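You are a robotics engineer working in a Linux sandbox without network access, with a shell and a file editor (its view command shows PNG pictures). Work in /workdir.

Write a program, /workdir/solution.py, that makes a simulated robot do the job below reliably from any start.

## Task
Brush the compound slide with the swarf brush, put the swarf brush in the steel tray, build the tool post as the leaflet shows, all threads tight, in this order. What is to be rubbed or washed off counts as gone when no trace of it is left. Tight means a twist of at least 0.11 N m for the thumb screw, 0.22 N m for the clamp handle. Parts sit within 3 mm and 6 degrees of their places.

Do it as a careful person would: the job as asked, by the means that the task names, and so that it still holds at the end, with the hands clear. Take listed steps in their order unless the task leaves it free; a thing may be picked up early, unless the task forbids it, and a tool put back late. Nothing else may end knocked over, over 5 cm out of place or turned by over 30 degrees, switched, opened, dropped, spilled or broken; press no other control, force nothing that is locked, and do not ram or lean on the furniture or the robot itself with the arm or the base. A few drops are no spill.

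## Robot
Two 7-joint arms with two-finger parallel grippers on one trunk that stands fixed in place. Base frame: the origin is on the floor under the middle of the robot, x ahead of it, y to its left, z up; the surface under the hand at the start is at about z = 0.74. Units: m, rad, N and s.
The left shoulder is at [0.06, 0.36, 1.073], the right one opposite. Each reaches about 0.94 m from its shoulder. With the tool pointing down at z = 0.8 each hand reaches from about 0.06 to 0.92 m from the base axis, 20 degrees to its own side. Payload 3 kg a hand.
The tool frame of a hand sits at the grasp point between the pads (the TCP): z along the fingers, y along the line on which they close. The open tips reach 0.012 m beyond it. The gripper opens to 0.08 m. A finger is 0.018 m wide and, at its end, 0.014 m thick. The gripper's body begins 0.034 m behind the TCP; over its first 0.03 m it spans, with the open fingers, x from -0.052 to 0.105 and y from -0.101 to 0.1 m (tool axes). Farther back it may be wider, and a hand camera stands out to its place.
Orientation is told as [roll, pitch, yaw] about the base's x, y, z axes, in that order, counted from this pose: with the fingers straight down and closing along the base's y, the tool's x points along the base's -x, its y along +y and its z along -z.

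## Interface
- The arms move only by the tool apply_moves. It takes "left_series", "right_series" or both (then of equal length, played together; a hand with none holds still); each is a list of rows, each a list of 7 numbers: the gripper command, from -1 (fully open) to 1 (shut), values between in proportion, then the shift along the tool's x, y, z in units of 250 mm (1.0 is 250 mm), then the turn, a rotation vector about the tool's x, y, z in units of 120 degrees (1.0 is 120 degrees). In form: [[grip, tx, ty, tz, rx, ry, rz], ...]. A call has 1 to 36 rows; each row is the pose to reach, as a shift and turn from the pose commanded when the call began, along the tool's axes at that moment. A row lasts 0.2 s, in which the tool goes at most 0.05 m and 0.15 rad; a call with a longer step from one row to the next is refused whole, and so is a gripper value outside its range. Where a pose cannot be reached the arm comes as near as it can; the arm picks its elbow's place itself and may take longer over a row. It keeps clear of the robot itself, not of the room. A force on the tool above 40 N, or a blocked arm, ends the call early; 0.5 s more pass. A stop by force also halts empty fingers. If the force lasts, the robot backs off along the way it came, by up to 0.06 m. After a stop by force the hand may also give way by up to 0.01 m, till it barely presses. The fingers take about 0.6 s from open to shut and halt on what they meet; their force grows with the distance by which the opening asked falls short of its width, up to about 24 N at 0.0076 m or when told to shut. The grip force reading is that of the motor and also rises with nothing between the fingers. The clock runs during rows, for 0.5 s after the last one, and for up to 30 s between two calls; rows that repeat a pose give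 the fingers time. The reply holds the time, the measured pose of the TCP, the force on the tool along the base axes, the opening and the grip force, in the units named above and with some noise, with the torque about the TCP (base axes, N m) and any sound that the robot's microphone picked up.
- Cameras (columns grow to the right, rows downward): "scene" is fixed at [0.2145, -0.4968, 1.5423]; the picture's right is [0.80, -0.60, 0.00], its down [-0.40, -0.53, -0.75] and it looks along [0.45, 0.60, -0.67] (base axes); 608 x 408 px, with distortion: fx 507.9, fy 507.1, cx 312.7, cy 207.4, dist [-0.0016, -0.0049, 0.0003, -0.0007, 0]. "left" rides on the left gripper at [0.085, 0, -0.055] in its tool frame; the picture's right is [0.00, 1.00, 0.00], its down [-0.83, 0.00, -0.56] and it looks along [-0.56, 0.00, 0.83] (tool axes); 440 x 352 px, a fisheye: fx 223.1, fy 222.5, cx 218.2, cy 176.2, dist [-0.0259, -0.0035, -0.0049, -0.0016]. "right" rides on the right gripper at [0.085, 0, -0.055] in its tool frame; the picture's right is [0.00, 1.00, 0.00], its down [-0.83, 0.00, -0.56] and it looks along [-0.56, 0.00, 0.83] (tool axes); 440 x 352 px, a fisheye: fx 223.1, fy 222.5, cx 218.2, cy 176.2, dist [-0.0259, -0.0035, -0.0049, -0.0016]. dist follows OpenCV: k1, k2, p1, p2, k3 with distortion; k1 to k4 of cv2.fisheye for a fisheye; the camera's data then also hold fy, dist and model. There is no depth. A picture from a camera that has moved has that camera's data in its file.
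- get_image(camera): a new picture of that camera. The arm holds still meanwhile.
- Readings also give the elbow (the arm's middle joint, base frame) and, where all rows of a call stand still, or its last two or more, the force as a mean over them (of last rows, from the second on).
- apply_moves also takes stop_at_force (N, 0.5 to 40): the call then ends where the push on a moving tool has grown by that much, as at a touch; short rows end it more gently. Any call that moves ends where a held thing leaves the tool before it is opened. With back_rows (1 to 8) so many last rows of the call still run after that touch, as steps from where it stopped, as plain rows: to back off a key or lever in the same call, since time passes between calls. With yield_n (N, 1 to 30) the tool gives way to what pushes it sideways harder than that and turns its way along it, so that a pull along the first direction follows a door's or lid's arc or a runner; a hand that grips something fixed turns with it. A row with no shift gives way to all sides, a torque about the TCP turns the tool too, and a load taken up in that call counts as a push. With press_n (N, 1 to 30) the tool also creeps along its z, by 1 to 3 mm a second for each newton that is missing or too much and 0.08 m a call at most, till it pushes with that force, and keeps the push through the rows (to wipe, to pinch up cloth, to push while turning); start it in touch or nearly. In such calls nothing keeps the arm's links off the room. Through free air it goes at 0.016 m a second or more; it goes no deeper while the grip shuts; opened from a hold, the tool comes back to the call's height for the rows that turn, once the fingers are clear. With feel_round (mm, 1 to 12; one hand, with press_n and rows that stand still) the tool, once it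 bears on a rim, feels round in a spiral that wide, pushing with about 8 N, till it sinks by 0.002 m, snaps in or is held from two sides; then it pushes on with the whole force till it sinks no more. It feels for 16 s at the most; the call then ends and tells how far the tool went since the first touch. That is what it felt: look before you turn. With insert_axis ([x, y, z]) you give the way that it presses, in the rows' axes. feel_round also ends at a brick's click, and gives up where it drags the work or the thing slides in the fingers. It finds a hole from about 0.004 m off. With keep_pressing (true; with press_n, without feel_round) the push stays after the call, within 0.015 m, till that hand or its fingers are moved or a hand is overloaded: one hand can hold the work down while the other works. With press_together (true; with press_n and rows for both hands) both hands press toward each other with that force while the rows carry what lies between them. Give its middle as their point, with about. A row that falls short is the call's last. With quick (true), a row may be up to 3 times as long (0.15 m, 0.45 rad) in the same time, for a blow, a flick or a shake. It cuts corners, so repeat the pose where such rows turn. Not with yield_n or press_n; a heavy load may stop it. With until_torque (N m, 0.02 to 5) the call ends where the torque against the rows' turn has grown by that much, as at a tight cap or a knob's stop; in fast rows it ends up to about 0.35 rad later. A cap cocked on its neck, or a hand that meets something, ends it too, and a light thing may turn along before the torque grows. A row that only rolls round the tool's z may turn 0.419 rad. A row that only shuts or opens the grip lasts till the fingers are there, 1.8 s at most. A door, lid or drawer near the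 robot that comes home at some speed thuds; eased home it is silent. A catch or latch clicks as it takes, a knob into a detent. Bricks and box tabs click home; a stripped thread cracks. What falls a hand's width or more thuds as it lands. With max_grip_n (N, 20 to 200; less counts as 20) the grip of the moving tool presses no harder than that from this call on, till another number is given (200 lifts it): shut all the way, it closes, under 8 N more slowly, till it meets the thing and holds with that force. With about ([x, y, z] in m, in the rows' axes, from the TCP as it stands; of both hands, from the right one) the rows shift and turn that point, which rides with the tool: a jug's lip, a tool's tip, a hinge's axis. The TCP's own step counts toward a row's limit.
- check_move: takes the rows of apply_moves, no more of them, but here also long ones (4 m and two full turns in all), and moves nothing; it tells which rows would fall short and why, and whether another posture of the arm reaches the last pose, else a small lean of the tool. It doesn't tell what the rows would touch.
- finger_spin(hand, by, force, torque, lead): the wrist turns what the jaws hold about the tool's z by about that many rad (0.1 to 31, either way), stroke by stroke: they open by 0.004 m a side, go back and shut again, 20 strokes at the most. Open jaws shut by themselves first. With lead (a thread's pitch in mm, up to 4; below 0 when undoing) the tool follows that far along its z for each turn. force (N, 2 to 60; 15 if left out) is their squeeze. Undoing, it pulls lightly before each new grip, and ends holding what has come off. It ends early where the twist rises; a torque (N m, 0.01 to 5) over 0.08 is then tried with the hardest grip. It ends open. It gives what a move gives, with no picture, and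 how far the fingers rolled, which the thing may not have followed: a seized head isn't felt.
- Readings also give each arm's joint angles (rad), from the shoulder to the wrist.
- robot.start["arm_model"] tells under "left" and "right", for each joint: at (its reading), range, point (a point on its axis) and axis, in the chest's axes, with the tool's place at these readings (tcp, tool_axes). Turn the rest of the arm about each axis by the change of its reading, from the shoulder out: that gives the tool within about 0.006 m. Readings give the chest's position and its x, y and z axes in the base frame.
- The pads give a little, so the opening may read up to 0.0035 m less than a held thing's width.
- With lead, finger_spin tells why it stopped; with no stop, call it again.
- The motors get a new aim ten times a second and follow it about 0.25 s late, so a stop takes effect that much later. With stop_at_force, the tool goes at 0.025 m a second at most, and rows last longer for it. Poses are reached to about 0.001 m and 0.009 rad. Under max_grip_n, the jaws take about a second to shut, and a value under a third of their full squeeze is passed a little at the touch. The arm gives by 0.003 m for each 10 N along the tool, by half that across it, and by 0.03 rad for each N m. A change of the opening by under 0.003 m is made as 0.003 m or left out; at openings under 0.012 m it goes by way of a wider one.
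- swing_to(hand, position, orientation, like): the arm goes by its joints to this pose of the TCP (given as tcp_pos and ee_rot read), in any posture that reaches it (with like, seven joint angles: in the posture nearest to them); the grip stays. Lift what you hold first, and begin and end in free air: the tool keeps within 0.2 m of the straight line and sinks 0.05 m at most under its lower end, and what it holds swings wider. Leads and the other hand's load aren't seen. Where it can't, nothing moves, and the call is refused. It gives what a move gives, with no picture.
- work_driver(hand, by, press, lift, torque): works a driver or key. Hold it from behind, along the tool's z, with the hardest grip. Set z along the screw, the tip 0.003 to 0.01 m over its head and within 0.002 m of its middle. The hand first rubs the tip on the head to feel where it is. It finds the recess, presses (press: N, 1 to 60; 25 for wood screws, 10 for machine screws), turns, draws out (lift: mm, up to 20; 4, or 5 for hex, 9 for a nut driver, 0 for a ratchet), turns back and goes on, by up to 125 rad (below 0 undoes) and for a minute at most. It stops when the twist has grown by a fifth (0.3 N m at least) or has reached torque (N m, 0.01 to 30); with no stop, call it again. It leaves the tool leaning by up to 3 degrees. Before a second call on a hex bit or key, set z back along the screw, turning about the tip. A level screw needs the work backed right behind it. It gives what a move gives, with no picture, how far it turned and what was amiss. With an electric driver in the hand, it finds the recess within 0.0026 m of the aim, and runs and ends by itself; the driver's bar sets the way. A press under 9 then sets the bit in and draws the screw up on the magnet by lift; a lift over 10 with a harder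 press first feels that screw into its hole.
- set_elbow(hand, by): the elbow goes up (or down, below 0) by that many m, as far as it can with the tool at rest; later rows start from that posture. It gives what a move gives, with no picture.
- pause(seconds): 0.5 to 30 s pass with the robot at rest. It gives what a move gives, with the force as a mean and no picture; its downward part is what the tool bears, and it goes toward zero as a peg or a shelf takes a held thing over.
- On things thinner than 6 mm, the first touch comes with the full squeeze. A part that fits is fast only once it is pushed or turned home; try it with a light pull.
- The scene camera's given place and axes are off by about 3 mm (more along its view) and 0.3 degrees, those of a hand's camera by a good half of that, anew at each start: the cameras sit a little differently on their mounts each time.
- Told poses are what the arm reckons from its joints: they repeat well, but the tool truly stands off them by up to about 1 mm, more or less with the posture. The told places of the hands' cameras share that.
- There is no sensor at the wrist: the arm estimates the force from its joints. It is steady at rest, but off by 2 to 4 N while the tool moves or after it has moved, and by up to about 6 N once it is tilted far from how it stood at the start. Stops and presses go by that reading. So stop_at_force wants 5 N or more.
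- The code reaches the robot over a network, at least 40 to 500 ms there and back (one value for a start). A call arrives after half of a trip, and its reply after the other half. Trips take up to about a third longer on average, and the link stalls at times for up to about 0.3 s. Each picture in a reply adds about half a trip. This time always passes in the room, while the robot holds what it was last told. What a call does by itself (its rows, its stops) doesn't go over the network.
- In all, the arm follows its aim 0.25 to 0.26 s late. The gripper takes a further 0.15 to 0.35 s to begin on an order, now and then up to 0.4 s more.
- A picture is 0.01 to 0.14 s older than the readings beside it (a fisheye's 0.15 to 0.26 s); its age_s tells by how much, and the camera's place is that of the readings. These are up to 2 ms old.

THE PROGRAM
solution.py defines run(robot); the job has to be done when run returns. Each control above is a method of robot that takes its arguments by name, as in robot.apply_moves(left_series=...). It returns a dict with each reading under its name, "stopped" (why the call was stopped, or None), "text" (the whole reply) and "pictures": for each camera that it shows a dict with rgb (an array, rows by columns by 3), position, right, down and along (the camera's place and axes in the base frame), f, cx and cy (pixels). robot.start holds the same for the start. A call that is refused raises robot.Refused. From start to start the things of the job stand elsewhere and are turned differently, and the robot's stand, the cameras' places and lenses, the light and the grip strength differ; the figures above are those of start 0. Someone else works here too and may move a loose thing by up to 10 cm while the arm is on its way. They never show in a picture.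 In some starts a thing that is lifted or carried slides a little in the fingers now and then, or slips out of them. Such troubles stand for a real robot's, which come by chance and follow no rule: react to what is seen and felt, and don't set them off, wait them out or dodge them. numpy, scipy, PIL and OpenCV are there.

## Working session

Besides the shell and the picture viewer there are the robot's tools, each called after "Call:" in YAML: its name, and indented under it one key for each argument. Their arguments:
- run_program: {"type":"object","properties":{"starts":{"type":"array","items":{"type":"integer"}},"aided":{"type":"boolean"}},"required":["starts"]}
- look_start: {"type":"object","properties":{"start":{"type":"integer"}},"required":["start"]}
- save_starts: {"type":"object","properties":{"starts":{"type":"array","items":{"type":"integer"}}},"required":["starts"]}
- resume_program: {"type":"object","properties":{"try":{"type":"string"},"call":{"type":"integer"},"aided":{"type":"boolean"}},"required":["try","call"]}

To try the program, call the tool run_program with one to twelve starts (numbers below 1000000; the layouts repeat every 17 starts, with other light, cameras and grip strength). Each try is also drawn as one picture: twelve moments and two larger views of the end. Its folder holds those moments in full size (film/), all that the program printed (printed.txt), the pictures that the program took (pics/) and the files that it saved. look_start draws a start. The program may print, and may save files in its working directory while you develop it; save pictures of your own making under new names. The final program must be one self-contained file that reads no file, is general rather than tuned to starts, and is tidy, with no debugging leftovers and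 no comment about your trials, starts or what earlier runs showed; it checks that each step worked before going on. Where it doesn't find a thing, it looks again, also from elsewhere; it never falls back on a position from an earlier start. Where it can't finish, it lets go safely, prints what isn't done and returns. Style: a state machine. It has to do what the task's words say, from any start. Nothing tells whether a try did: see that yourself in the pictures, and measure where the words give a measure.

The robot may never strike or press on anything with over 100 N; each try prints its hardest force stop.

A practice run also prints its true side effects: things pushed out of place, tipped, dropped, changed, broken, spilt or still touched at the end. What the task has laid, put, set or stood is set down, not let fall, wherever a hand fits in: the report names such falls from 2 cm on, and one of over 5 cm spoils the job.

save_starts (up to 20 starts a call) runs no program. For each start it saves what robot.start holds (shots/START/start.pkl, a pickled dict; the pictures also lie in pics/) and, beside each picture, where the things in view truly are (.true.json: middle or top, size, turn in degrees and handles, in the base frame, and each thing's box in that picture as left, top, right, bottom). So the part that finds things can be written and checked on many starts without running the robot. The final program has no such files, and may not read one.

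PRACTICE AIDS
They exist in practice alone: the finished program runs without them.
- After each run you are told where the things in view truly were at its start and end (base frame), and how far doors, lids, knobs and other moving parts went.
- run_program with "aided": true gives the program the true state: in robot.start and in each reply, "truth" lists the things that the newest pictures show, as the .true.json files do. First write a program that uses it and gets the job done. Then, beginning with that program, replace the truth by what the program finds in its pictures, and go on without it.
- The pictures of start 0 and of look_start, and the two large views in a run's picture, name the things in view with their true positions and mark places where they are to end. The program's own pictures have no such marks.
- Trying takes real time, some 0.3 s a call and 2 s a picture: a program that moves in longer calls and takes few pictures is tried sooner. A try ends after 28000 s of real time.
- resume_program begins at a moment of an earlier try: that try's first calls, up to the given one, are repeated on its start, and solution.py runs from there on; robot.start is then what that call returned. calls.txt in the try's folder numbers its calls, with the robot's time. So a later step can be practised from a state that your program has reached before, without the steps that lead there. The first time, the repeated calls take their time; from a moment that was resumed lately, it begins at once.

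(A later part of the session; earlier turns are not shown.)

```bash
cd /workdir; cat src/h*
```

```text
# ---------------------------------------------------------------- choosing grasps and ways

@dataclass
class Pinch:
    """Two opposite faces to hold a thing by, along the y of this pose; half is their size along x and z."""
    pose: np.ndarray
    width: float
    half: tuple
    cost: float = 0.0


TOOL_PINCHES = [Pinch(shift(x), 12, (7, 6)) for x in (-44, 0, 43)]
PINCHES = {
    BRUSH: [Pinch(shift(-28), 17.8, (12, 4.5)), Pinch(shift(-56), 17.8, (6, 4.5), 2), Pinch(shift(-84), 20, (6, 4.5), 3),
            Pinch(shift(30), 38, (10, 6.5), 4)],
    PIN: [Pinch(shift(), 8, (0, 10)), Pinch(turn('x', 90), 21, (3, 3), 3)],
    SLEEVE: [Pinch(shift(), 20, (0, 20)), Pinch(turn('x', 90), 42, (9, 9), 3)],
    TURRET: [Pinch(shift(z=14), 58, (28, 7))],
    RED_TOOL: TOOL_PINCHES,
    BLUE_TOOL: TOOL_PINCHES,
    SCREW: [Pinch(shift(), 18, (0, 5.5)), Pinch(shift(z=-19), 7.5, (0, 12), 3),
            Pinch(shift(-6.3) @ turn('y', -90) @ turn('z', 90), 12, (3.5, 2.4), 3),
            Pinch(shift(z=-35.5) @ turn('y', -80.2) @ shift(20.5) @ turn('z', 90), 44, (2.5, 3), 6)],
    WASHER: [Pinch(shift(), 26, (1, 2))],
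    COLLAR: [Pinch(shift(), 24, (0, 7)), Pinch(turn('x', 90), 14, (9, 9), 3)],
    HANDLE: [Pinch(turn('z', angle), 28, (0, 17), abs(angle) / 150) for angle in (0, 35, -35, 65, -65, 78, -78, 90)]
    + [Pinch(turn('x', 90), 36, (10, 10), 3)],
    LEVER: [Pinch(shift(*HANDLE_BALL) @ turn('z', angle), 26, (3, 3), abs(angle) / 15) for angle in (0, 15, -15, 28, -28)],
}
SLANTS = (5, 12, 20, 30, 37, 45, 52, 60, 75, 90, 105, 120, 135, 150, 165)
DEPTHS = (0, 3, 5.5, 7.5, 9, 10.5, 12, 13.5, 15, 16.5)
SPINS = np.array([turn('z', -angle) for angle in range(0, 360, 15)])
DOWN = turn('y', 180)
# The width to appraise shut fingers with, which leaves them no room to open, and how many poses go at a time.
SHUT, BATCH = -5, 1200


@dataclass
class Grasps:
    """Poses of the hand in a thing's frame, the widths that it meets there, and how poor each hold is."""
    poses: np.ndarray
    widths: np.ndarray
    costs: np.ndarray


def pinch_poses(kind, pinch, awkward):
    """Poses of the hand in the pinch's frame, in one stack for each way that it may point."""
    along = pinch.pose[2, 2] > 0.5
    slants = [0] + [side * slant for slant in SLANTS for side in (-1, 1) if slant <= 90 or kind is SCREW and along]
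    rolls = (0,) if kind.repeat <= 180 and along else (0, 180)
    anchors = np.array([shift(z=z) for z in ticks(pinch.half[1], 9)])
    asides, depths = ((-6, -3, 0, 3, 6), DEPTHS) if awkward else ((0,), DEPTHS[:7])
    offsets = np.array([shift(aside, 0, -depth) for aside in asides for depth in depths])
    return [np.concatenate(anchors[:, None] @ turn('y', 180 - slant) @ turn('z', roll) @ offsets)
            for slant in slants for roll in rolls]


def pinch_grasps(kind, pinch, poses):
    """Those of the poses at which the pads get a hold and the hand is clear of the thing, with widths and costs."""
    patch = np.array([(x, 0, z) for x in ticks(pinch.half[0], 1.5) for z in ticks(pinch.half[1], 0.5)])
    on_pad = apply(inv(poses), patch)[..., ::2] - PAD_MIDDLE
    touching = (np.abs(on_pad) < PAD_HALF - 0.8).all(2)[..., None]
    middle = (on_pad * touching).sum(1) / (touching.sum(1) + 1e-9)
    extent = np.sqrt(12 * ((on_pad - middle[:, None]) ** 2 * touching).sum((1, 2)) / (touching.sum((1, 2)) + 1e-9))
    costs = pinch.cost + 3 * np.maximum(1 - extent / 10, 0) + 0.5 * (norm(middle) / 8) ** 2
    least, firm = {WASHER: (1.9, 2), PIN: (2.9, 3)}.get(kind, (2.9, 6))
    costs += np.maximum(firm - extent, 0)
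    poses, costs = pinch.pose @ poses[extent > least], costs[extent > least]
    points = apply(inv(poses), kind.skin[0][thinned(len(kind.skin[0]), 300)])
    points = np.concatenate([points, points + 14 * UP], 1)
    clear = np.min([shape.distance(points).min(1) for shape in hand_kind(pinch.width + 5).shapes], 0) > 1
    return poses[clear], np.full(clear.sum(), float(pinch.width)), costs[clear]


@cache
def grasps_of(kind, awkward=False):
    """The usual holds on a kind of thing, or a choice that also has those with just an edge of the pads."""
    stacks = [pinch_grasps(kind, pinch, poses) for pinch in PINCHES[kind] for poses in pinch_poses(kind, pinch, awkward)]
    columns = [np.concatenate(parts) for parts in zip(*stacks)]
    kept = np.sort(np.random.default_rng(0).permutation(len(columns[0]))[:5000])
    return Grasps(*(column[kept] for column in columns))


def symmetries(kind):
    """The turns that leave a thing as it is."""
    spins = SPINS[::int(kind.repeat // 15) or 1]
    return np.concatenate([spins, spins @ turn('x', 180)]) if kind in REVERSIBLE else spins


def alike(kind, poses):
    """For each pair of poses: whether a thing lies the same way in both."""
    axes = poses[:, :3, 2] if kind.repeat == 0 else poses[:, :3, :3].reshape(-1, 9)
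    return norm(axes[:, None] - axes) < 0.01


@dataclass(eq=False)
class Place:
    """Poses in another thing's frame, all as good as each other, where a thing is or may go.

    The hand has to fit in at the shifts in reaches as well. The thing comes down shifted aside, and may catch at
    the heights in catches; where it is keyed, it takes a turn to get past the last of them. Where it is threaded,
    the hand should be able to turn on through the following poses. A bare place takes a thing however it is
    held. Then is where the thing goes next, with the same hold if that can be.
    """
    anchor: Thing
    poses: np.ndarray
    catches: tuple = ()
    reaches: tuple = ()
    aside: tuple = (0, 0, 0)
    keyed: bool = False
    threaded: bool = False
    bare: bool = False
    then: 'Place' = None


def room_for(points, terrain, margins, gaps):
    """For each set of points: the widest margin within which all tops stay the matching gap below them."""
    room, left = np.zeros(len(points)), np.arange(len(points))
    for margin, gap in zip(margins, gaps):
        left = left[(points[left, :, 2] - terrain.height(points[left], margin)).min(1) > gap]
        room[left] = margin
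    return room


def appraise(hands, widths, terrain, arms):
    """For poses of the hand: their cost for each arm, the fingers' room, and the angle of each arm's last joint."""
    if len(hands) > BATCH:
        batches = [appraise(hands[i:i + BATCH], widths[i:i + BATCH], terrain, arms) for i in range(0, len(hands), BATCH)]
        return [np.concatenate(parts, -1) for parts in zip(*batches)]
    tilt, sideways = angle_between(hands[:, :3, 2], -UP), np.degrees(np.arcsin(np.abs(hands[:, 2, 1]).clip(0, 1)))
    cost = np.where((tilt < 68) & (sideways < 32), (tilt / 45) ** 2 + (sideways / 18) ** 2, np.inf)
    room = np.zeros(len(hands))
    for width in np.unique(widths):
        some = np.flatnonzero(np.isfinite(cost) & (widths == width))
        points = apply(hands[some], finger_points(width, width + 5))
        room[some] = room_for(points, terrain, (1, 2, 4, 7), [-0.5] * 4)
        cost[some] += np.interp(room[some], (1, 2, 4, 7), (2.5, 1, 0.3, 0), left=np.inf)
        cost[some] += np.interp((points[..., 2] - terrain.height(points, 1)).min(1), (0, 1, 3), (1.5, 0.5, 0))
    some = np.flatnonzero(np.isfinite(cost))
    clear = room_for(apply(hands[some], BODY_POINTS), terrain, (2, 7), (2, 6))
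    cost[some] += np.interp(clear, (2, 7), (1.5, 0), left=np.inf)
    some = np.flatnonzero(np.isfinite(cost))
    costs, rolls = np.full((len(arms), len(hands)), np.inf), np.zeros((len(arms), len(hands)))
    for i, arm in enumerate(arms if len(some) else []):
        joints, strain = arm.chain.solve(hands[some])
        clear = room_for(arm.chain.wrist_points(joints), terrain, [12], [5]) > 0
        costs[i, some], rolls[i, some] = np.where(clear, cost[some] + strain, np.inf), joints[:, 6]
    return costs, room, rolls


class Table:
    """The cost of having the hand at a place, by arm, grasp and pose of the place.

    With a skew the hand is turned off by that angle about the vertical, and closing it turns the thing after it.
    """

    def __init__(self, place, grasps, terrain, arms, skew=0):
        self.hands = place.anchor.pose @ place.poses @ grasps.poses[:, None]
        self.hands[..., :3, :3] = turn('z', skew)[:3, :3] @ self.hands[..., :3, :3]
        shape = self.hands.shape[:2]
        widths, self.costs = np.repeat(grasps.widths + abs(skew) / 2, shape[1]), 0
        for reach in dict.fromkeys((*place.reaches, place.aside, (0, 0, 0))):
            hands = shift(*place.anchor.pose[:3, :3] @ reach) @ self.hands
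            costs, room, rolls = appraise(hands.reshape(-1, 4, 4), widths, terrain, arms)
            self.costs = np.maximum(self.costs, costs.reshape(-1, *shape) + (abs(skew) / 12) ** 3)
        self.openings = np.minimum(widths + 4 + room * 1.3, WIDE_OPEN).reshape(shape)
        self.rolls, self.runs = rolls.reshape(-1, *shape), np.zeros(self.costs.shape, int)
        if place.threaded:
            self.weigh_runs()

    def weigh_runs(self):
        """Count how many poses on the hand can turn from each, and favour the long runs."""
        going, worst = np.isfinite(self.costs), self.costs
        for ahead in range(1, 13):
            later, jump = np.roll(self.costs, -ahead, 2), np.roll(self.rolls, -ahead, 2) - np.roll(self.rolls, 1 - ahead, 2)
            going = going & (later < self.costs + 1.6) & (np.abs(jump) < 1)
            self.runs, worst = self.runs + going, np.where(going, np.maximum(worst, later), worst)
        self.costs = np.where(self.runs > 1, worst + 12 / (self.runs + 1), np.inf)


def cheapest(costs):
    index = np.unravel_index(np.argmin(costs), costs.shape)
    return costs[index], index


@dataclass
class Pick:
    """The arm, the pose and the opening to come with; the thing's pose in the hand and its width afterwards.

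    With a drag the thing is not gripped, but drawn along by that shift under the shut fingertips.
    """
    arm: Arm
    hand: np.ndarray
    opening: float = 0.0
    hold: np.ndarray = None
    width: float = None
    drag: np.ndarray = None


@dataclass
class Drop:
    """The place and its pose to put a thing at, and the opening to let go with.

    The hand may be stopped short of it by the lift, and can turn the thing on from there by the run.
    """
    route: 'Route'
    place: Place
    local: np.ndarray
    opening: float
    lift: float
    run: float

    @property
    def pose(self):
        return self.place.anchor.pose @ self.local


class Route:
    """The ways for a thing to its goal, directly or by setting it down at stops and taking it anew."""
    HOP, GOOD_ENOUGH, CORNERED, DEAD_END = 3.0, 4.0, 22.0, 50.0
    LIFTS = (0, 2, 5, 10, 16)

    def __init__(self, kind, goal, stops, terrain, arms, doubt):
        self.kind, self.goal, self.stops, self.terrain, self.arms = kind, goal, stops, terrain, arms
        self.doubt = doubt
        self.consider(grasps_of(kind))

    def consider(self, grasps):
        self.grasps, self.flaws = grasps, grasps.costs + self.doubt(len(self.arms), len(grasps.costs))
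        self.arrival = self.table(self.goal).costs.min(2)
        if self.goal.then:
            self.arrival += np.minimum(self.table(self.goal.then).costs.min(2), self.HOP)
        vars(self).pop('onward', None)

    def table(self, place):
        return Table(place, self.grasps, self.terrain, self.arms)

    @cached_property
    def onward(self):
        """The least cost to the goal by arm and grasp, and for each stop that of going on from each of its poses."""
        tables = {stop: self.table(stop).costs for stop in self.stops}
        ahead, onward = self.arrival, {}
        for _ in range(3):
            for stop, costs in tables.items():
                leaving = (costs + (self.flaws + ahead)[..., None]).min((0, 1)) + self.HOP + 1.5 * stop.bare
                onward[stop] = np.where(alike(self.kind, stop.poses), leaving, np.inf).min(1)
            ahead = np.min([ahead] + [(costs + onward[stop]).min(2) for stop, costs in tables.items()], 0)
        return ahead, onward

    def pick(self, thing):
        """The best way, if there is any, to take the thing."""
        offers = []
        for skew in (0, 15, -15, 30, -30) if thing.kind.repeat == 0 else (0,):
            table = Table(Place(thing, symmetries(thing.kind)), self.grasps, self.terrain, self.arms, skew)
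            costs = table.costs + self.flaws[..., None]
            for i, arm in enumerate(self.arms):
                costs[i] += 0.1 * np.abs(table.rolls[i] - arm.joints[6])
            cost, index = cheapest(costs + self.arrival[..., None])
            if not cost < costs.min() + self.GOOD_ENOUGH:
                cost, index = cheapest(costs + np.minimum(self.onward[0], self.DEAD_END)[..., None])
            offers.append((cost, index, table))
            if np.isfinite(cost) and costs[index] < self.GOOD_ENOUGH:
                break
        cost, (arm, grasp, variant), table = min(offers, key=lambda offer: offer[0])
        cramped = cost > self.DEAD_END or table.costs[arm, grasp, variant] > self.GOOD_ENOUGH
        if cramped and self.grasps is grasps_of(self.kind):
            self.consider(grasps_of(self.kind, awkward=True))
            return self.pick(thing)
        cornered = table.costs[arm, grasp, variant] > self.CORNERED - 9 * self.doubt() or self.terrain.covers(thing)
        if cornered and (drag := self.drag(thing)):
            return drag
        if np.isinf(cost):
            return None
        trace('pick', thing.kind.name, self.arms[arm].side, 'cost', cost, 'at pick', table.costs[arm, grasp, variant], 'flaw', self.flaws[arm, grasp], 'arrival', self.arrival[arm, grasp], 'tilt', angle_between(table.hands[grasp, variant][:3, 2], -UP), 'grasp', self.grasps.poses[grasp][:3, 3], self.grasps.poses[grasp][:3, 2], self.grasps.widths[grasp], table.openings[grasp, variant])
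        return Pick(self.arms[arm], table.hands[grasp, variant], table.openings[grasp, variant],
                    inv(self.grasps.poses[grasp]), self.grasps.widths[grasp])

    def drag(self, thing):
        """The best way, if there is any, to draw a cornered thing toward where the board is bare."""
        points, upward = apply(thing.pose, thing.kind.skin[0]), unit(thing.kind.skin[1]) @ thing.pose[2, :3]
        tops = points[(upward > 0.65) & (points[:, 2] > Terrain(thing.place, [thing]).height(points, 3) - 2.5)]
        tips = np.array([DOWN @ turn('y', slant) @ shift(9 * np.sign(slant), aside, -12.2)
                         for slant in range(-60, 61, 15) for aside in (0, -4, 4, -8, 8)])
        ways, around = 32 * circle(1, 0.4), np.vstack([radius * circle(1, 0.4) for radius in (6, 14, 25, 40)])
        offers = []
        for top in tops[thinned(len(tops), 30)]:
            hands = np.concatenate(shift(*top) @ SPINS[:, None] @ tips)
            hands = hands[np.argsort(appraise(hands, np.full(len(hands), SHUT), self.terrain, self.arms)[0].min(0))[:100]]
            crowding = np.abs(self.terrain.height(top + ways[:, None] + around) - self.terrain.level).clip(0, 30).mean(1) / 2
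            crowding += 2 * self.doubt(len(ways)) + 0.15 * (tops[:, 2].max() - top[2])
            for way in np.argsort(crowding)[:6]:
                passing = np.concatenate([shift(*ways[way] * share) @ hands for share in (0, 0.5, 1)])
                costs = appraise(passing, np.full(len(passing), SHUT), self.terrain, self.arms)[0]
                cost, (arm, hand) = cheapest(costs.reshape(-1, 3, len(hands)).max(1) + crowding[way])
                offers.append((cost, Pick(self.arms[arm], shift(z=7) @ hands[hand], drag=ways[way])))
        cost, pick = min(offers, key=lambda offer: offer[0], default=(np.inf, None))
        trace('drag', cost, pick and (pick.arm.side, pick.hand[:3, 3].round(), pick.hand[:3, 2].round(2), pick.hand[:3, 1].round(2), pick.drag.round()))
        return pick if np.isfinite(cost) else None

    def drop(self, arm):
        """Where this arm, with the hold that it has, does best to put the thing."""
        grasp = Grasps(inv(arm.hold)[None], np.array([arm.width]), np.zeros(1))

        def offer(place, onward, lift):
            raised = replace(place, poses=shift(z=lift) @ place.poses)
            table = Table(raised, grasp, self.terrain, [arm])
            cost, index = cheapest(table.costs + onward + lift + 0.1 * np.abs(table.rolls - arm.joints[6]))
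            return cost, Drop(self, place, place.poses[index[2]], table.openings[index[1:]], lift, 15 * table.runs[index])

        offers = [offer(self.goal, 0, lift) for lift in self.LIFTS[:2 if self.goal.catches else None] if arm.square]
        if min((cost for cost, _ in offers), default=np.inf) > self.GOOD_ENOUGH + 2:
            offers += [offer(stop, np.minimum(onward, self.DEAD_END), lift) for stop, onward in self.onward[1].items()
                       for lift in self.LIFTS if arm.square or stop.bare]
        cost, drop = min(offers, key=lambda offer: offer[0], default=(np.inf, None))
        if np.isinf(cost):
            raise Setback(f'no place is found to put the {arm.load.kind.name}')
        trace('drop', 'goal' if drop.place is self.goal else 'stop', cost, drop.pose[:3, 3], 'tilt', angle_between((drop.pose @ inv(arm.hold))[:3, 2], -UP), 'run', drop.run, 'lift', drop.lift)
        return drop
```

```bash
cd /workdir; cat src/b* src/i*
```

```text
# ---------------------------------------------------------------- the things of the job

@dataclass(eq=False)
class Kind:
    """The build of one sort of thing, in its own frame: z up when it stands as it is meant to.

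    It rests on a flat top at the tilts in rests, and may be met at those in leans; a tilt is about y, or a
    pair about y and x. It looks the same again after a turn of repeat about z, which is 0 for round things.
    """
    name: str
    shapes: list
    spacing: float = 3.0
    rests: tuple = (0,)
    leans: tuple = ()
    repeat: float = 360

    @cached_property
    def creases(self):
        """The sharp edges, without those where a shape runs flush into another of its look."""
        kept = []
        for shape in self.shapes:
            rows, alike = shape.creases(self.spacing), [other for other in self.shapes if other.look == shape.look]
            points, _, first, second = rows.transpose(1, 0, 2)
            ahead, left, right = (np.min([other.distance(points + 0.3 * way) for other in alike], 0) < 0
                                  for way in (first + second, first - second, second - first))
            kept.append(rows[ahead | ~(left | right) | (dot(first, second) > 0.5)])
        return np.concatenate(kept)

    @cached_property
    def skin(self):
        """Surface points, their normals and the look at each."""
        patches = [shape.skin(self.spacing) for shape in self.shapes]
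        looks = np.concatenate([shape.looks_at(rows[:, 0]) for shape, rows in zip(self.shapes, patches)])
        points, normals = np.concatenate(patches).transpose(1, 0, 2)
        bare = np.min([shape.distance(points + 0.3 * unit(normals)) for shape in self.shapes], 0) > 0
        return points[bare], normals[bare], looks[bare]

    @cached_property
    def radius(self):
        return max(norm(shape.corners()).max() for shape in self.shapes)


@dataclass(eq=False)
class Thing:
    kind: Kind
    pose: np.ndarray

    @property
    def place(self):
        return self.pose[:3, 3]

    def shapes(self):
        return [shape.moved(self.pose) for shape in self.kind.shapes]

    def outline(self, eye):
        """Rows of point, tangent and two normals along all lines that may show as edges."""
        eye = point_in(inv(self.pose), eye)
        rows = np.concatenate([self.kind.creases] + [s.limbs(eye, self.kind.spacing) for s in self.kind.shapes])
        rows = rows @ self.pose[:3, :3].T
        rows[:, 0] += self.place
        return rows


def board_shapes():
    shapes = [block((-140, 140), (-360, 360), (-15, 0), 'board'),
              block((-99, -71), (-125.6, 34.4), (0, 15.5), 'fixture', [(*at, 4.1) for at in RACK_HOLES]),
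              block((-99, -71), (-169.6, -141.6), (0, 7.5), 'fixture', [(*PIN_STAND, 4.2)]),
              post((0, 9), 5.7, 'fixture', at=HANDLE_PEG)]
    shapes += [post((0, 8), 5.1, 'fixture', at=at) for at in PEGS]
    for x, y in itertools.product((-1, 1), repeat=2):
        shapes += [block((25 + 14 * x, 25 + 44 * x), (-10.3 + 74 * y, -10.3 + 84 * y), (0, 5.5), 'fixture'),
                   block((25 + 34 * x, 25 + 44 * x), (-10.3 + 54 * y, -10.3 + 74 * y), (0, 5.5), 'fixture')]
    for (x, y), along in itertools.product(((35, 231.5), (40, -200.3)), (-25, 25)):
        shapes.append(block((x + along - 4, x + along + 4), (y - 13, y + 13), (0, 7), 'fixture'))
    return shapes + [block((-105.5, -64.5), (y - 4, y + 4), (0, 6), 'fixture') for y in (122, 227)]


def turning_tool(colour):
    return Kind(f'{colour} tool', [block((-52, 44), (-6, 6), (-6, 6), colour),
                                   block((44, 56), (-5, 6), (-6, 5), 'tip')], 4)


RACK_HOLES = [(-85, 20.4), (-85, -23.6), (-85, -67.6), (-85, -111.6)]
PIN_STAND = (-85, -155.6)
PEGS = [(-85, -205.6), (-85, -257.8), (-85, -312.6)]
HANDLE_PEG = (21.3, -275.2)
HANDLE_BALL = (70, 0, 26)
PIN_HOLE = (-19, -19)
SCREW_HOLES = [(22.5, 22.5), (-22.5, -22.5), (22.5, -22.5), (-22.5, 22.5)]
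TABLE_TOP = -15

TABLE = Kind('table', [block((-200, 400), (-800, 800), (-50, TABLE_TOP), 'table')], 50)
LEAFLET = Kind('leaflet', [block((-211, 211), (0, 302), (-2, 0), 'paper').moved(foot @ turn('x', 62))
                           for foot in (turn('z', -90), shift(284) @ turn('z', 90))], 12)
BOARD = Kind('board', board_shapes(), 7)
TRAY = Kind('tray', [block((-136, 136), (-37, 37), (0, 4), 'tray')]
            + [block((-130, 130), (34 * side, 37 * side), (4, 18), 'tray') for side in (-1, 1)]
            + [block((133 * side, 136 * side), (-31, 31), (4, 18), 'tray') for side in (-1, 1)], 8, repeat=180)
SLIDE = Kind('compound slide', [
    block((-105, 45), (-35, 35), (-13, 0), 'slide', [(*PIN_HOLE, 4.2)]),
    block((-101, 41), (-30.5, 30.5), (-26, -13), 'dark'),
    post((0, 70.5), 6, 'chrome'),
    rod((-105, 0, -12), (-121.5, 0, -12), 12, 'chrome'),
    block((-135, -129), (-29, 29), (-16.5, -7.5), 'chrome'),
    rod((-135, 22.3, -12), (-165, 22.3, -12), 4, 'chrome')], 5)
BRUSH = Kind('swarf brush', [
    block((-104, 6), (-4.6, 4.6), (-5, 5), 'green'),
    *flanks([(-104, 4.6), (-86, 9.7), (-41, 7), (-13, 8.2), (6, 17.6)], (-5, 5), 'green'),
    block((6, 19), (-17.6, 17.6), (-5, 5), 'green'),
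    block((19, 46), (-18.5, 18.5), (-7, 7), 'ferrule'),
    block((46, 98), (-18, 18), (-6, 6), 'bristle')], 4)
PIN = Kind('index pin', [post((-10.5, 10.5), 3.6, 'chrome')], 1.6, (0, 90), (45,), 0)
SLEEVE = Kind('centre sleeve', [post((-20.5, 20.5), 9.6, 'brass', 6.4)], 3, (0, 90), (25, 65), 0)
TURRET = Kind('tool turret', [
    block((-29, 29), (-29, 29), (7, 21), 'dark', [(0, 0, 10.1)] + [(*at, 4) for at in SCREW_HOLES]),
    block((-16, 16), (-16, 16), (-10, 7), 'dark'),
    block((-29, 29), (-29, 29), (-21, -10), 'dark', [(0, 0, 10.1)])],
    4, (0,), (15,), 90)
TOOLS = RED_TOOL, BLUE_TOOL = turning_tool('red'), turning_tool('blue')
SCREW = Kind('thumb screw', [post((-5.6, 5.4), 8.7, 'chrome'), post((-35.5, -5.6), 3.6, 'dark')],
             2.5, (0, 80.2, 180), (25, 50, 65, 95, 110), 0)
WASHER = Kind('thrust washer', [post((-1.7, 1.7), 12.8, 'brass', 6.1)], 2.5, (0,), (25, 50), 0)
COLLAR = Kind('spacing collar', [post((-6.8, 6.8), 11.6, 'chrome', 6.3)], 2.5, (0, 90), (22, 45, 68), 0)
HANDLE = Kind('clamp handle', [
    post((-18, 0), 13.7, 'dark'),
    post((0, 18), 12.1, 'dark'),
    rod((12, 0, 10.9), (62, 0, 23.2), 3.4, 'chrome'),
    ball(HANDLE_BALL, 9.7, 'dark')], 3, (), (5, 40, 165, (0, 90), (0, -90), (-9, 90), (-9, -90), (0, 135), (0, -135)))
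LEVER = Kind('lever of the clamp handle', HANDLE.shapes)
LYING = ((3, 90), (3, -90))
REVERSIBLE = (PIN, SLEEVE, WASHER, COLLAR)

# Where the board's holes and pegs hold parts upright.
STANDS = {SCREW: [shift(*at, 36) for at in RACK_HOLES], PIN: [shift(*PIN_STAND, 10.5)],
          SLEEVE: [shift(*PEGS[0], 20.5)], WASHER: [shift(*PEGS[1], 8.6)], COLLAR: [shift(*PEGS[2], 7)],
          HANDLE: [shift(*HANDLE_PEG, 19)]}


# ---------------------------------------------------------------- what is known of the bench

TIERS = ([TRAY, SLIDE, BRUSH, RED_TOOL, BLUE_TOOL], [TURRET], [HANDLE], [SLEEVE, WASHER, COLLAR, PIN] + [SCREW] * 4)
SWARF = np.array([-63.0, 0, 0])
BRUSH_TIP, BRUSH_SLOPE, BRUSH_DIP, DIPS = (98, 0, -6), 30, 13, (0, 0, 3, 6, 9, 9)
STROKES = [(lane, way) for lane, way in zip((0, 0, -9, -9, 9, 9, 0, 0), (25, -25) * 4)]


@dataclass(eq=False)
class Seat:
    """Where a part belongs, in the frame of the thing that carries it, and how it gets there.

    A threaded part stops short of its seat, and takes about so many turns to reach the twist (N m) that it needs.
    """
    kind: Kind
    carrier: Kind
    pose: np.ndarray
    catches: tuple = ()
    aside: float = 0.0
    short: float = 0.0
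    turns: float = 0.0
    twist: float = 0.0


SEATS = [
    Seat(PIN, SLIDE, shift(*PIN_HOLE, -2), (12.5,)),
    Seat(SLEEVE, SLIDE, shift(z=20.5), (70.5,)),
    Seat(TURRET, SLIDE, shift(z=21), (70.5, 41, 8.5)),
    Seat(RED_TOOL, TURRET, shift(-22.5, 0, -4) @ turn('z', 90), aside=-18),
    Seat(BLUE_TOOL, TURRET, shift(22.5, 0, -4) @ turn('z', -90), aside=18),
    *(Seat(SCREW, TURRET, shift(*at, 37.7), (14,), short=5, turns=4, twist=0.11) for at in SCREW_HOLES),
    Seat(WASHER, SLIDE, shift(z=44), (25.5,), short=3),
    Seat(COLLAR, SLIDE, shift(z=53), (24.5,)),
    Seat(HANDLE, SLIDE, shift(z=78), (3.6,), short=7.4, turns=4, twist=0.22),
]


class Bench:
    """The board, the leaflet and the loose things.

    Fitted holds the parts that sit in their seats, and mirages what was not there on a closer look.
    """

    def __init__(self, board, leaflet):
        self.board, self.leaflet = board, leaflet
        self.things, self.fitted, self.mirages = [], {}, []

    def the(self, kind):
        thing = next((thing for thing in self.things if thing.kind is kind), None)
        if thing is None:
            raise Setback(f'the {kind.name} is not found')
        return thing

    def spare(self, kind):
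        return [thing for thing in self.things if thing.kind is kind and thing not in self.fitted.values()]

    def scene(self, *without):
        fixed = [self.board, Thing(TABLE, self.board.pose), self.leaflet]
        return fixed + [thing for thing in self.things if thing not in without]

    def terrain(self, *without):
        return Terrain(self.board.place, self.scene(*without))

    def seat_pose(self, seat):
        return self.the(seat.carrier).pose @ seat.pose

    def in_tray(self, brush):
        points = apply(inv(self.the(TRAY).pose) @ brush.pose, BRUSH.skin[0])
        return np.all(np.abs(points) < (136, 37, 26))

    def group(self, carrier):
        """A thing with all the parts that are fitted to it."""
        parts = [part for seat, part in self.fitted.items() if seat.carrier is carrier.kind]
        return [carrier] + [thing for part in parts for thing in self.group(part)]

    def whole(self, carrier):
        """A thing and the parts that are fitted to it, as one."""
        group = self.group(carrier)
        if len(group) == 1:
            return Thing(carrier.kind, carrier.pose)
        shapes = [shape.moved(inv(carrier.pose)) for thing in group for shape in thing.shapes()]
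        return Thing(Kind(carrier.kind.name, shapes, 4), carrier.pose)

    def move(self, carrier, pose):
        change = pose @ inv(carrier.pose)
        for thing in self.group(carrier):
            thing.pose = change @ thing.pose

    def goal(self, seat):
        """The place for a part to be let down to, which for a threaded one is where the thread begins."""
        turns = SPINS if seat.twist else symmetries(seat.kind)
        poses = shift(z=seat.short) @ seat.pose @ turns
        return Place(self.the(seat.carrier), poses, seat.catches, aside=(seat.aside, 0, 0),
                     keyed=seat.kind is TURRET, threaded=seat.kind is HANDLE)

    def sweep(self, terrain):
        """The place of the brush in the middle of the swarf, in each heading that keeps its strokes off all else."""
        slide, corners = self.the(SLIDE), tuple((x, y, -DIPS[-1]) for x, y in STROKES[2:6])
        poses = shift(*SWARF - BRUSH_DIP * UP) @ SPINS @ turn('y', BRUSH_SLOPE) @ inv(shift(*BRUSH_TIP))
        points = np.concatenate([apply(slide.pose @ shift(*corner) @ poses, BRUSH.skin[0]) for corner in corners], 1)
        clear = room_for(points + DIPS[-1] * UP, terrain, [7], [-BRUSH_DIP - 2]) > 0
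        return Place(slide, poses[clear & (np.abs(poses[:, 0, 0]) < 0.3)], reaches=corners, then=self.tray_place())

    def tray_place(self):
        return Place(self.the(TRAY), shift(z=11) @ SPINS[::12])

    def stands(self, thing):
        """The free holes and pegs for a thing."""
        others = [other.place for other in self.things if other is not thing]
        catches = {SCREW: (15,), PIN: (7.5,), WASHER: (), HANDLE: (8,)}.get(thing.kind, (8,))
        return [Place(self.board, stand @ (SPINS if thing.kind is HANDLE else symmetries(thing.kind)), catches)
                for stand in STANDS.get(thing.kind, [])
                if all(norm(point_in(self.board.pose, stand[:3, 3]) - other) > 24 for other in others)]

    def bare_spots(self, terrain):
        """The barest spot on either half of the board, in the board's frame."""
        spots = np.dstack([*np.mgrid[-140:141:4.0, -360:361:4.0], np.zeros((71, 181))])
        bare = np.abs(terrain.height(apply(self.board.pose, spots), 2) - self.board.place[2]) < 1
        room = 4 * ndimage.distance_transform_edt(np.pad(bare, 1))[1:-1, 1:-1]
        merit = np.minimum(room, 55) - 0.15 * np.maximum(spots[..., 0], 0) - 0.03 * np.abs(spots[..., 1])
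        return [spots[half][merit[half].argmax()] for half in (spots[..., 1] > 0, spots[..., 1] < 0)]

    def clearings(self, kind, terrain):
        """Places for a thing to rest on the bare spots."""
        places = []
        steady = {SCREW: SCREW.rests[1:2], HANDLE: LYING}.get(kind, kind.rests)
        for spot, rest in itertools.product(self.bare_spots(terrain), steady):
            rolls = SPINS[:1] if rest in (0, *LYING) else SPINS[::12]
            poses = np.concatenate(SPINS[:, None] @ tilted(rest) @ rolls)
            lowest = apply(poses[0], kind.creases[:, 0])[:, 2].min()
            poses = shift(*spot - lowest * UP) @ poses
            poses = poses[room_for(apply(self.board.pose @ poses, kind.skin[0]), terrain, [7], [-1.5]) > 0]
            if len(poses):
                places.append(Place(self.board, poses, bare=True))
        return places

    def stops(self, thing, terrain):
        return self.stands(thing) + self.clearings(thing.kind, terrain)
```

```bash
cd /workdir; cat src/g* src/e*
```

```text
# ---------------------------------------------------------------- the arms

TOUCH = 6.5


def pose_of(position, axes):
    pose = shift(*np.array(position) * 1000)
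    pose[:3, :3] = Rotation.from_matrix(np.transpose(axes)).as_matrix()
    return pose


class Chain:
    """An arm's joints, to tell beforehand what it reaches and where its wrist will be."""

    def __init__(self, model, chest):
        self.at, (self.low, self.high) = np.array(model['at']), np.array(model['range']).T
        self.points = apply(chest, np.array(model['point']) * 1000)
        self.axes = unit(np.array(model['axis'])) @ chest[:3, :3].T
        self.tool = chest @ pose_of(model['tcp'], model['tool_axes'])

    def forward(self, joints):
        """For each row of joint angles: the tool's pose, and the points and axes of the joints."""
        turned, moved, points, axes = np.tile(np.eye(3), (len(joints), 1, 1)), 0, [], []
        for point, axis, angle in zip(self.points, self.axes, (joints - self.at).T[:, :, None, None]):
            points.append(turned @ point + moved)
            axes.append(turned @ axis)
            cross = np.cross(np.eye(3), axis)
            turned = turned @ (np.eye(3) + np.sin(angle) * cross + (1 - np.cos(angle)) * (cross @ cross))
            moved = points[-1] - turned @ point
        poses = np.tile(np.eye(4), (len(joints), 1, 1))
        poses[:, :3, :3], poses[:, :3, 3] = turned, moved
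        return poses @ self.tool, np.stack(points, 1), np.stack(axes, 1)

    def solve(self, poses):
        """Joint angles with the elbow up for each pose, and their strain: 0 at ease, infinite out of reach."""
        def bearing(vectors):
            return np.arctan2(vectors[..., 1], vectors[..., 0])

        joints = np.tile(self.at * (1, 0, 0, 0, 0, 0, 1) + (0, 0.8, 0, 1.3, 0, 1.0, 0), (len(poses), 1))
        swing = bearing(poses[:, :3, 3] - self.points[0]) - bearing(self.tool[:3, 3] - self.points[0])
        roll = bearing(poses[:, :2, 0] + poses[:, 1::-1, 1] * (-1, 1)) - bearing(self.tool[:3, 0])
        joints[:, 0] += swing * self.axes[0, 2]
        joints[:, 6] += (roll - swing) * self.axes[6, 2]
        for elbow_play in [0] * 6 + [0.4] * 8:
            reached, points, axes = self.forward(joints)
            turning = np.cross(reached[:, :3, :3], poses[:, :3, :3], axis=1).sum(2) / 2
            error, play = np.c_[(poses - reached)[:, :3, 3] / 300, turning], np.array([1, 1, elbow_play, 1, 1, 1, 1])
            slopes = np.dstack([np.cross(axes, reached[:, None, :3, 3] - points) / 300, axes]) * play[:, None]
            stiffness = slopes @ np.swapaxes(slopes, 1, 2) + 3e-4 * np.eye(7)
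            step = np.linalg.solve(stiffness, slopes @ error[..., None])[..., 0] * play
            joints += step / np.maximum(np.abs(step).max(1, keepdims=True) / 0.5, 1)
            joints[:, 3] = np.maximum(joints[:, 3], 0.58)
        middle = (self.low[6] + self.high[6]) / 2
        joints[:, 6] = (joints[:, 6] - middle + np.pi) % (2 * np.pi) + middle - np.pi
        room = np.minimum(joints - self.low, self.high - joints).min(1)
        strain = np.maximum(0.6 - room, 0) * 1.5 + np.maximum(0.95 - joints[:, 3], 0) * 5
        return joints, np.where((norm(error) < 0.002) & (room > 0.15), strain, np.inf)

    def wrist_points(self, joints):
        """Points round the underside of the wrist and the forearm."""
        _, points, axes = self.forward(joints)
        elbow, wrist, flange = points[:, 3], points[:, 4], points[:, 6]
        behind = flange + axes[:, 6] * dot(wrist - flange, axes[:, 6])[:, None]
        middles = np.stack([behind, wrist, 0.75 * wrist + 0.25 * elbow, (wrist + elbow) / 2], 1)
        shell = np.vstack([-UP] + [circle(1, 0.55) * np.sin(slope) - UP * np.cos(slope) for slope in (0.6, 1.1)])
        return (middles[:, :, None] + 62 * shell).reshape(len(joints), -1, 3)


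def between(start, end, stride):
    """Poses after start up to end, at most a stride and a slight turn apart."""
    step = step_between(start, end)
    count = int(max(norm(step[:3]) / stride, norm(step[3:]) / 0.12)) + 1
    return [nudged(start, step * (i + 1) / count) for i in range(count)]


class Arm:
    """One arm with its readings, its camera and the thing that it holds."""

    def __init__(self, robot, side):
        self.robot, self.side, start = robot, side, robot.start
        self.chain = Chain(start['arm_model'][side], pose_of(start['chest position'], start['chest axes']))
        self.lens = Lens(start['pictures'][side])
        self.offset, self.pads = np.eye(4), np.zeros(3)
        self.load = self.grasped = self.hold = self.width = self.square = self.aim = None
        self.read(start)
        self.asked = min(self.opening, WIDE_OPEN)
        self.mount = inv(self.told) @ self.view(start['pictures'][side]).told

    def read(self, reply):
        position, angles, self.joints, self.force, opening = (
            np.array(reply[f'{self.side}_{name}']) for name in ('tcp_pos', 'ee_rot', 'joint angles', 'force', 'opening'))
        self.told = pose_of(position, (Rotation.from_euler('xyz', angles).as_matrix() * (-1, 1, -1)).T)
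        self.opening, self.stopped, self.text = float(opening) * 1000, reply['stopped'], reply['text']
        if self.aim is None or self.stopped or 'is now the measured' in self.text or 'out of reach' in self.text:
            self.aim = self.told
        if self.load:
            self.load.pose = self.pose @ self.hold

    @property
    def pose(self):
        """Where the fingers truly are."""
        return self.told @ self.offset

    def view(self, picture=None):
        picture = picture or self.robot.get_image(camera=self.side)['pictures'][self.side]
        return View(picture, self.lens, Thing(hand_kind(self.opening), self.pose))

    def play(self, poses, openings=(), **options):
        """Go through the poses and any openings, one to a row; tell whether nothing stopped the arm.

        Rows count from the commanded pose, which is reckoned along and drawn toward the readings in free moves.
        """
        poses, openings = list(poses), iter(openings)
        while poses:
            rows, start = [], self.aim
            while poses and len(rows) < 36:
                step = step_between(np.eye(4), inv(start) @ poses[0] @ inv(self.offset))
                if rows and norm(step[3:]) > 2.9:
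                    break
                self.asked = next(openings, self.asked)
                rows.append([1 - 2 * self.asked / WIDE_OPEN, *step[:3] / 250, *step[3:] / np.radians(120)])
                self.aim = poses.pop(0) @ inv(self.offset)
            try:
                self.read(self.robot.apply_moves(**{f'{self.side}_series': np.array(rows).tolist()}, **options))
            except self.robot.Refused as refusal:
                self.aim = start
                raise Setback(f'a move was refused: {refusal}') from refusal
            if self.stopped or poses and 'out of reach' in self.text:
                return False
        if not options:
            lag = step_between(self.aim, self.told)
            trace('   lag', lag) if norm(lag[:3]) > 2.5 else None
            self.aim = nudged(self.aim, lag * np.repeat([1 - 1.2 / max(norm(lag[:3]), 1.7), 0.3], 3))
        return True

    def short_of(self, pose):
        return norm((self.pose - pose)[:3, 3])

    def follow(self, poses, slack=4, openings=()):
        """Go through the poses, and make sure of ending within the slack of the last."""
        free = self.play(poses, openings)
        if free and slack < self.short_of(poses[-1]) < 20:
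            free = self.play(self.path(poses[-1:]))
        if not free or self.short_of(poses[-1]) > slack:
            raise Setback(f'the {self.side} arm was held up: {self.stopped or "it fell short"}')

    def path(self, corners, stride=35):
        """The poses that go straight from corner to corner and come to rest."""
        poses = [self.pose]
        for corner in corners:
            poses += between(poses[-1], corner, stride) + [corner]
        return poses[1:] + poses[-1:]

    def move(self, *corners, stride=35, slack=4):
        self.follow(self.path(corners, stride), slack)

    def feel(self, goal, stride, force=TOUCH):
        """Go slowly toward the goal, but stop at a touch; tell whether there was none."""
        return self.play(self.path([goal], stride), stop_at_force=force)

    def rest(self, rows=3, **options):
        self.play([self.aim @ self.offset] * rows, **options)

    def set_opening(self, opening):
        self.asked = float(np.clip(opening, 0, WIDE_OPEN))
        self.rest(2)

    def holds(self, width):
        """Whether the shut fingers stand as they do on a thing of this width, which dents the pads a little."""
        return width - 3.5 < self.opening < width + 0.3

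    def points(self):
        """Points all round the hand and its load, in the tool frame."""
        points = [BODY_POINTS, finger_points(min(self.opening, self.asked), max(self.opening, self.asked))]
        if self.load:
            points.append(apply(self.hold, self.load.kind.skin[0][thinned(len(self.load.kind.skin[0]), 200)]))
        return np.vstack(points)

    def clear_heights(self, poses, terrain, margin=12):
        """The height for each pose from which on hand and load pass over everything by more than the margin."""
        points = apply(poses, self.points())
        return poses[..., 2, 3] + (terrain.height(points, margin) - points[..., 2]).max(-1) + margin + 2

    def raised(self, pose, terrain, least=0):
        """The pose raised by the least given, and further if it takes that to be clear of everything."""
        return shift(z=max(self.clear_heights(pose, terrain) - pose[2, 3], least)) @ pose

    def vantage(self, points, terrain):
        """A pose, tilted as the hand is now, from which its camera sees the points well past fingers and load."""
        middle, eye = points.mean(0), self.mount[:3, 3]
        aim = point_in(self.pose @ self.mount, 150 * UP)
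        places = spread_over(range(-120, 121, 20), range(-120, 121, 20), 0, range(-90, 91, 45))
        poses = shift(*middle) @ places @ shift(*-aim) @ self.pose
        poses[:, 2, 3] = np.maximum(poses[:, 2, 3], self.clear_heights(poses, terrain))
        rays = apply(inv(poses), points) - eye
        pixels = self.lens.project(rays @ self.mount[:3, :3])
        shown = sample(self.lens.usable.astype(np.float32), pixels + 0.1 * (pixels - self.lens.centre)) > 0.99
        for shape in hand_kind(self.opening).shapes + Thing(self.load.kind, self.hold).shapes():
            near, far = replace(shape, half=shape.half + 4).span(eye, unit(rays))
            shown &= (near > far) | (far < 0)
        back = point_in(poses, eye)[:, None] - points
        for way in (10, 20, 30, 45, 60):
            passing = points + way * unit(back)
            shown &= terrain.height(passing) < passing[..., 2]
        merit = shown.mean(1) ** 6 * (150 / norm(rays) * np.sqrt(np.clip(unit(back)[..., 2], 0, 0.8))).mean(1)
        return poses[np.argmax(merit - 0.1 * self.chain.solve(poses)[1])]

    def mind_elbow(self, terrain):
        """Bring the elbow back up, high above the bench, if it has wandered far aside."""
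        pose = shift(z=70) @ self.raised(self.pose, terrain)
        told = pose @ inv(self.offset)
        (joints,), (strain,) = self.chain.solve(told[None])
        if abs(joints[2] - self.joints[2]) < 0.6 or np.isinf(strain):
            return
        self.move(pose, slack=40)
        angles = Rotation.from_matrix(told[:3, :3] * (-1, 1, -1)).as_euler('xyz')
        trace('elbow', self.joints, joints)
        with suppress(self.robot.Refused):
            self.read(self.robot.swing_to(hand=self.side, position=(told[:3, 3] / 1000).tolist(),
                                          orientation=angles.tolist(), like=joints.tolist()))
            self.aim = self.told
            trace('swung', self.joints, self.short_of(pose))

    def travel(self, goal, terrain, slack=4):
        """Up, over and down to the goal, climbing no sooner than need be and turning the way that the joints allow."""
        self.mind_elbow(terrain)
        (joints,), _ = self.chain.solve(goal[None])
        shares = np.linspace(0, 1, 61)[:, None]
        path = self.chain.forward(self.joints + shares * (joints - self.joints))[0]
        path[:, :3, 3] = self.pose[:3, 3] + shares * (goal - self.pose)[:3, 3]
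        path[0], path[-1] = self.pose, goal
        needed, gone = self.clear_heights(path, terrain), norm((path - self.pose)[:, :2, 3])
        climb = np.minimum((needed - np.maximum(gone - 25, 0)).max() + gone, needed.max())
        path[:, 2, 3] = np.maximum(path[:, 2, 3], climb)
        steps = np.array([step_between(*pair) for pair in zip(path, path[1:])])
        stride = 22 if self.load else 40
        rows = np.r_[0, np.maximum(norm(steps[:, :3]) / stride, norm(steps[:, 3:]) / 0.13).cumsum()]
        marks = np.interp(np.linspace(0, rows[-1], int(rows[-1]) + 2)[1:], rows, np.arange(61)).clip(0, 59.999)
        over = [nudged(path[int(mark)], steps[int(mark)] * (mark % 1)) for mark in marks]
        up, down = between(self.pose, path[0], 25), between(path[-1], goal, 30)
        self.follow(up + up[-1:] + over + over[-1:] + down + [goal] * 2, slack)


# ---------------------------------------------------------------- the gripper, in its tool frame

WIDE_OPEN = 80.0
BACK_OFF = 28
PAD_MIDDLE, PAD_HALF = np.array([0, 2.9]), np.array([8.5, 8.5])
PADS = Kind('pads', [block((-8.6, 8.6), (40.3 * side, 49.4 * side), (-6.2, 9.4), 'hand') for side in (-1, 1)], 2)
HOUSING = [block((-20.5, 20.5), (-101, 101), (-107, -34), 'hand'), block((-52, -20), (-15, 15), (-78, -45), 'hand')]
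CAMERA = block((-13, 13), (-15, 15), (-28, 0), 'hand').moved(shift(85, 0, -55) @ turn('y', -34))
BODY = Kind('hand', HOUSING + [
    CAMERA, CAMERA.moved(shift(z=-BACK_OFF)), post((-125, -109), 90, 'hand'),
    block((-30, 30), (-12, 12), (-10, 0), 'hand').moved(shift(52, 0, -77) @ turn('y', -19))], 11)
BODY_POINTS = np.vstack([BODY.skin[0][BODY.skin[1][:, 2] > -1], BODY.creases[BODY.creases[:, 2:, 2].max(1) > 0.5, 0]])


def hand_kind(opening):
    """What a hand's own camera sees of it."""
    shapes, inner = list(HOUSING), opening / 2
    for side in (-1, 1):
        slant = block((-9, 9), (-6, 6), (-15, 15), 'hand').moved(shift(0, side * (inner + 14), -14) @ turn('x', 35 * side))
        shapes += [block((-9, 9), (side * inner, side * (inner + 14)), (-9, 12.2), 'hand'), slant,
                   block((-10, 10), (side * (inner + 10), side * (inner + 27)), (-34, -24), 'hand')]
    return Kind('hand', shapes)


def finger_points(shut, opened):
    """Points round the room that the fingers need to come in along z and to go between two openings."""
    inner, outer = shut / 2 + 1, opened / 2 + 14
    profile = [(y, 12.2) for y in np.linspace(inner, outer, 5)] + [(inner, z) for z in (4, -4, -12, -23)]
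    profile += [(outer + wider, z) for wider, z in ((0, 6), (0, -1), (4, -8), (9, -15), (13, -23), (13, -30))]
    points = [(x, y, z) for x in (-9, -3, 3, 9) for y, z in profile]
    points += itertools.product((-9, 9), (inner + 5, inner + 10), (6, 0, -6, -13, -21))
    return np.vstack([points, np.multiply(points, (1, -1, 1))])
```

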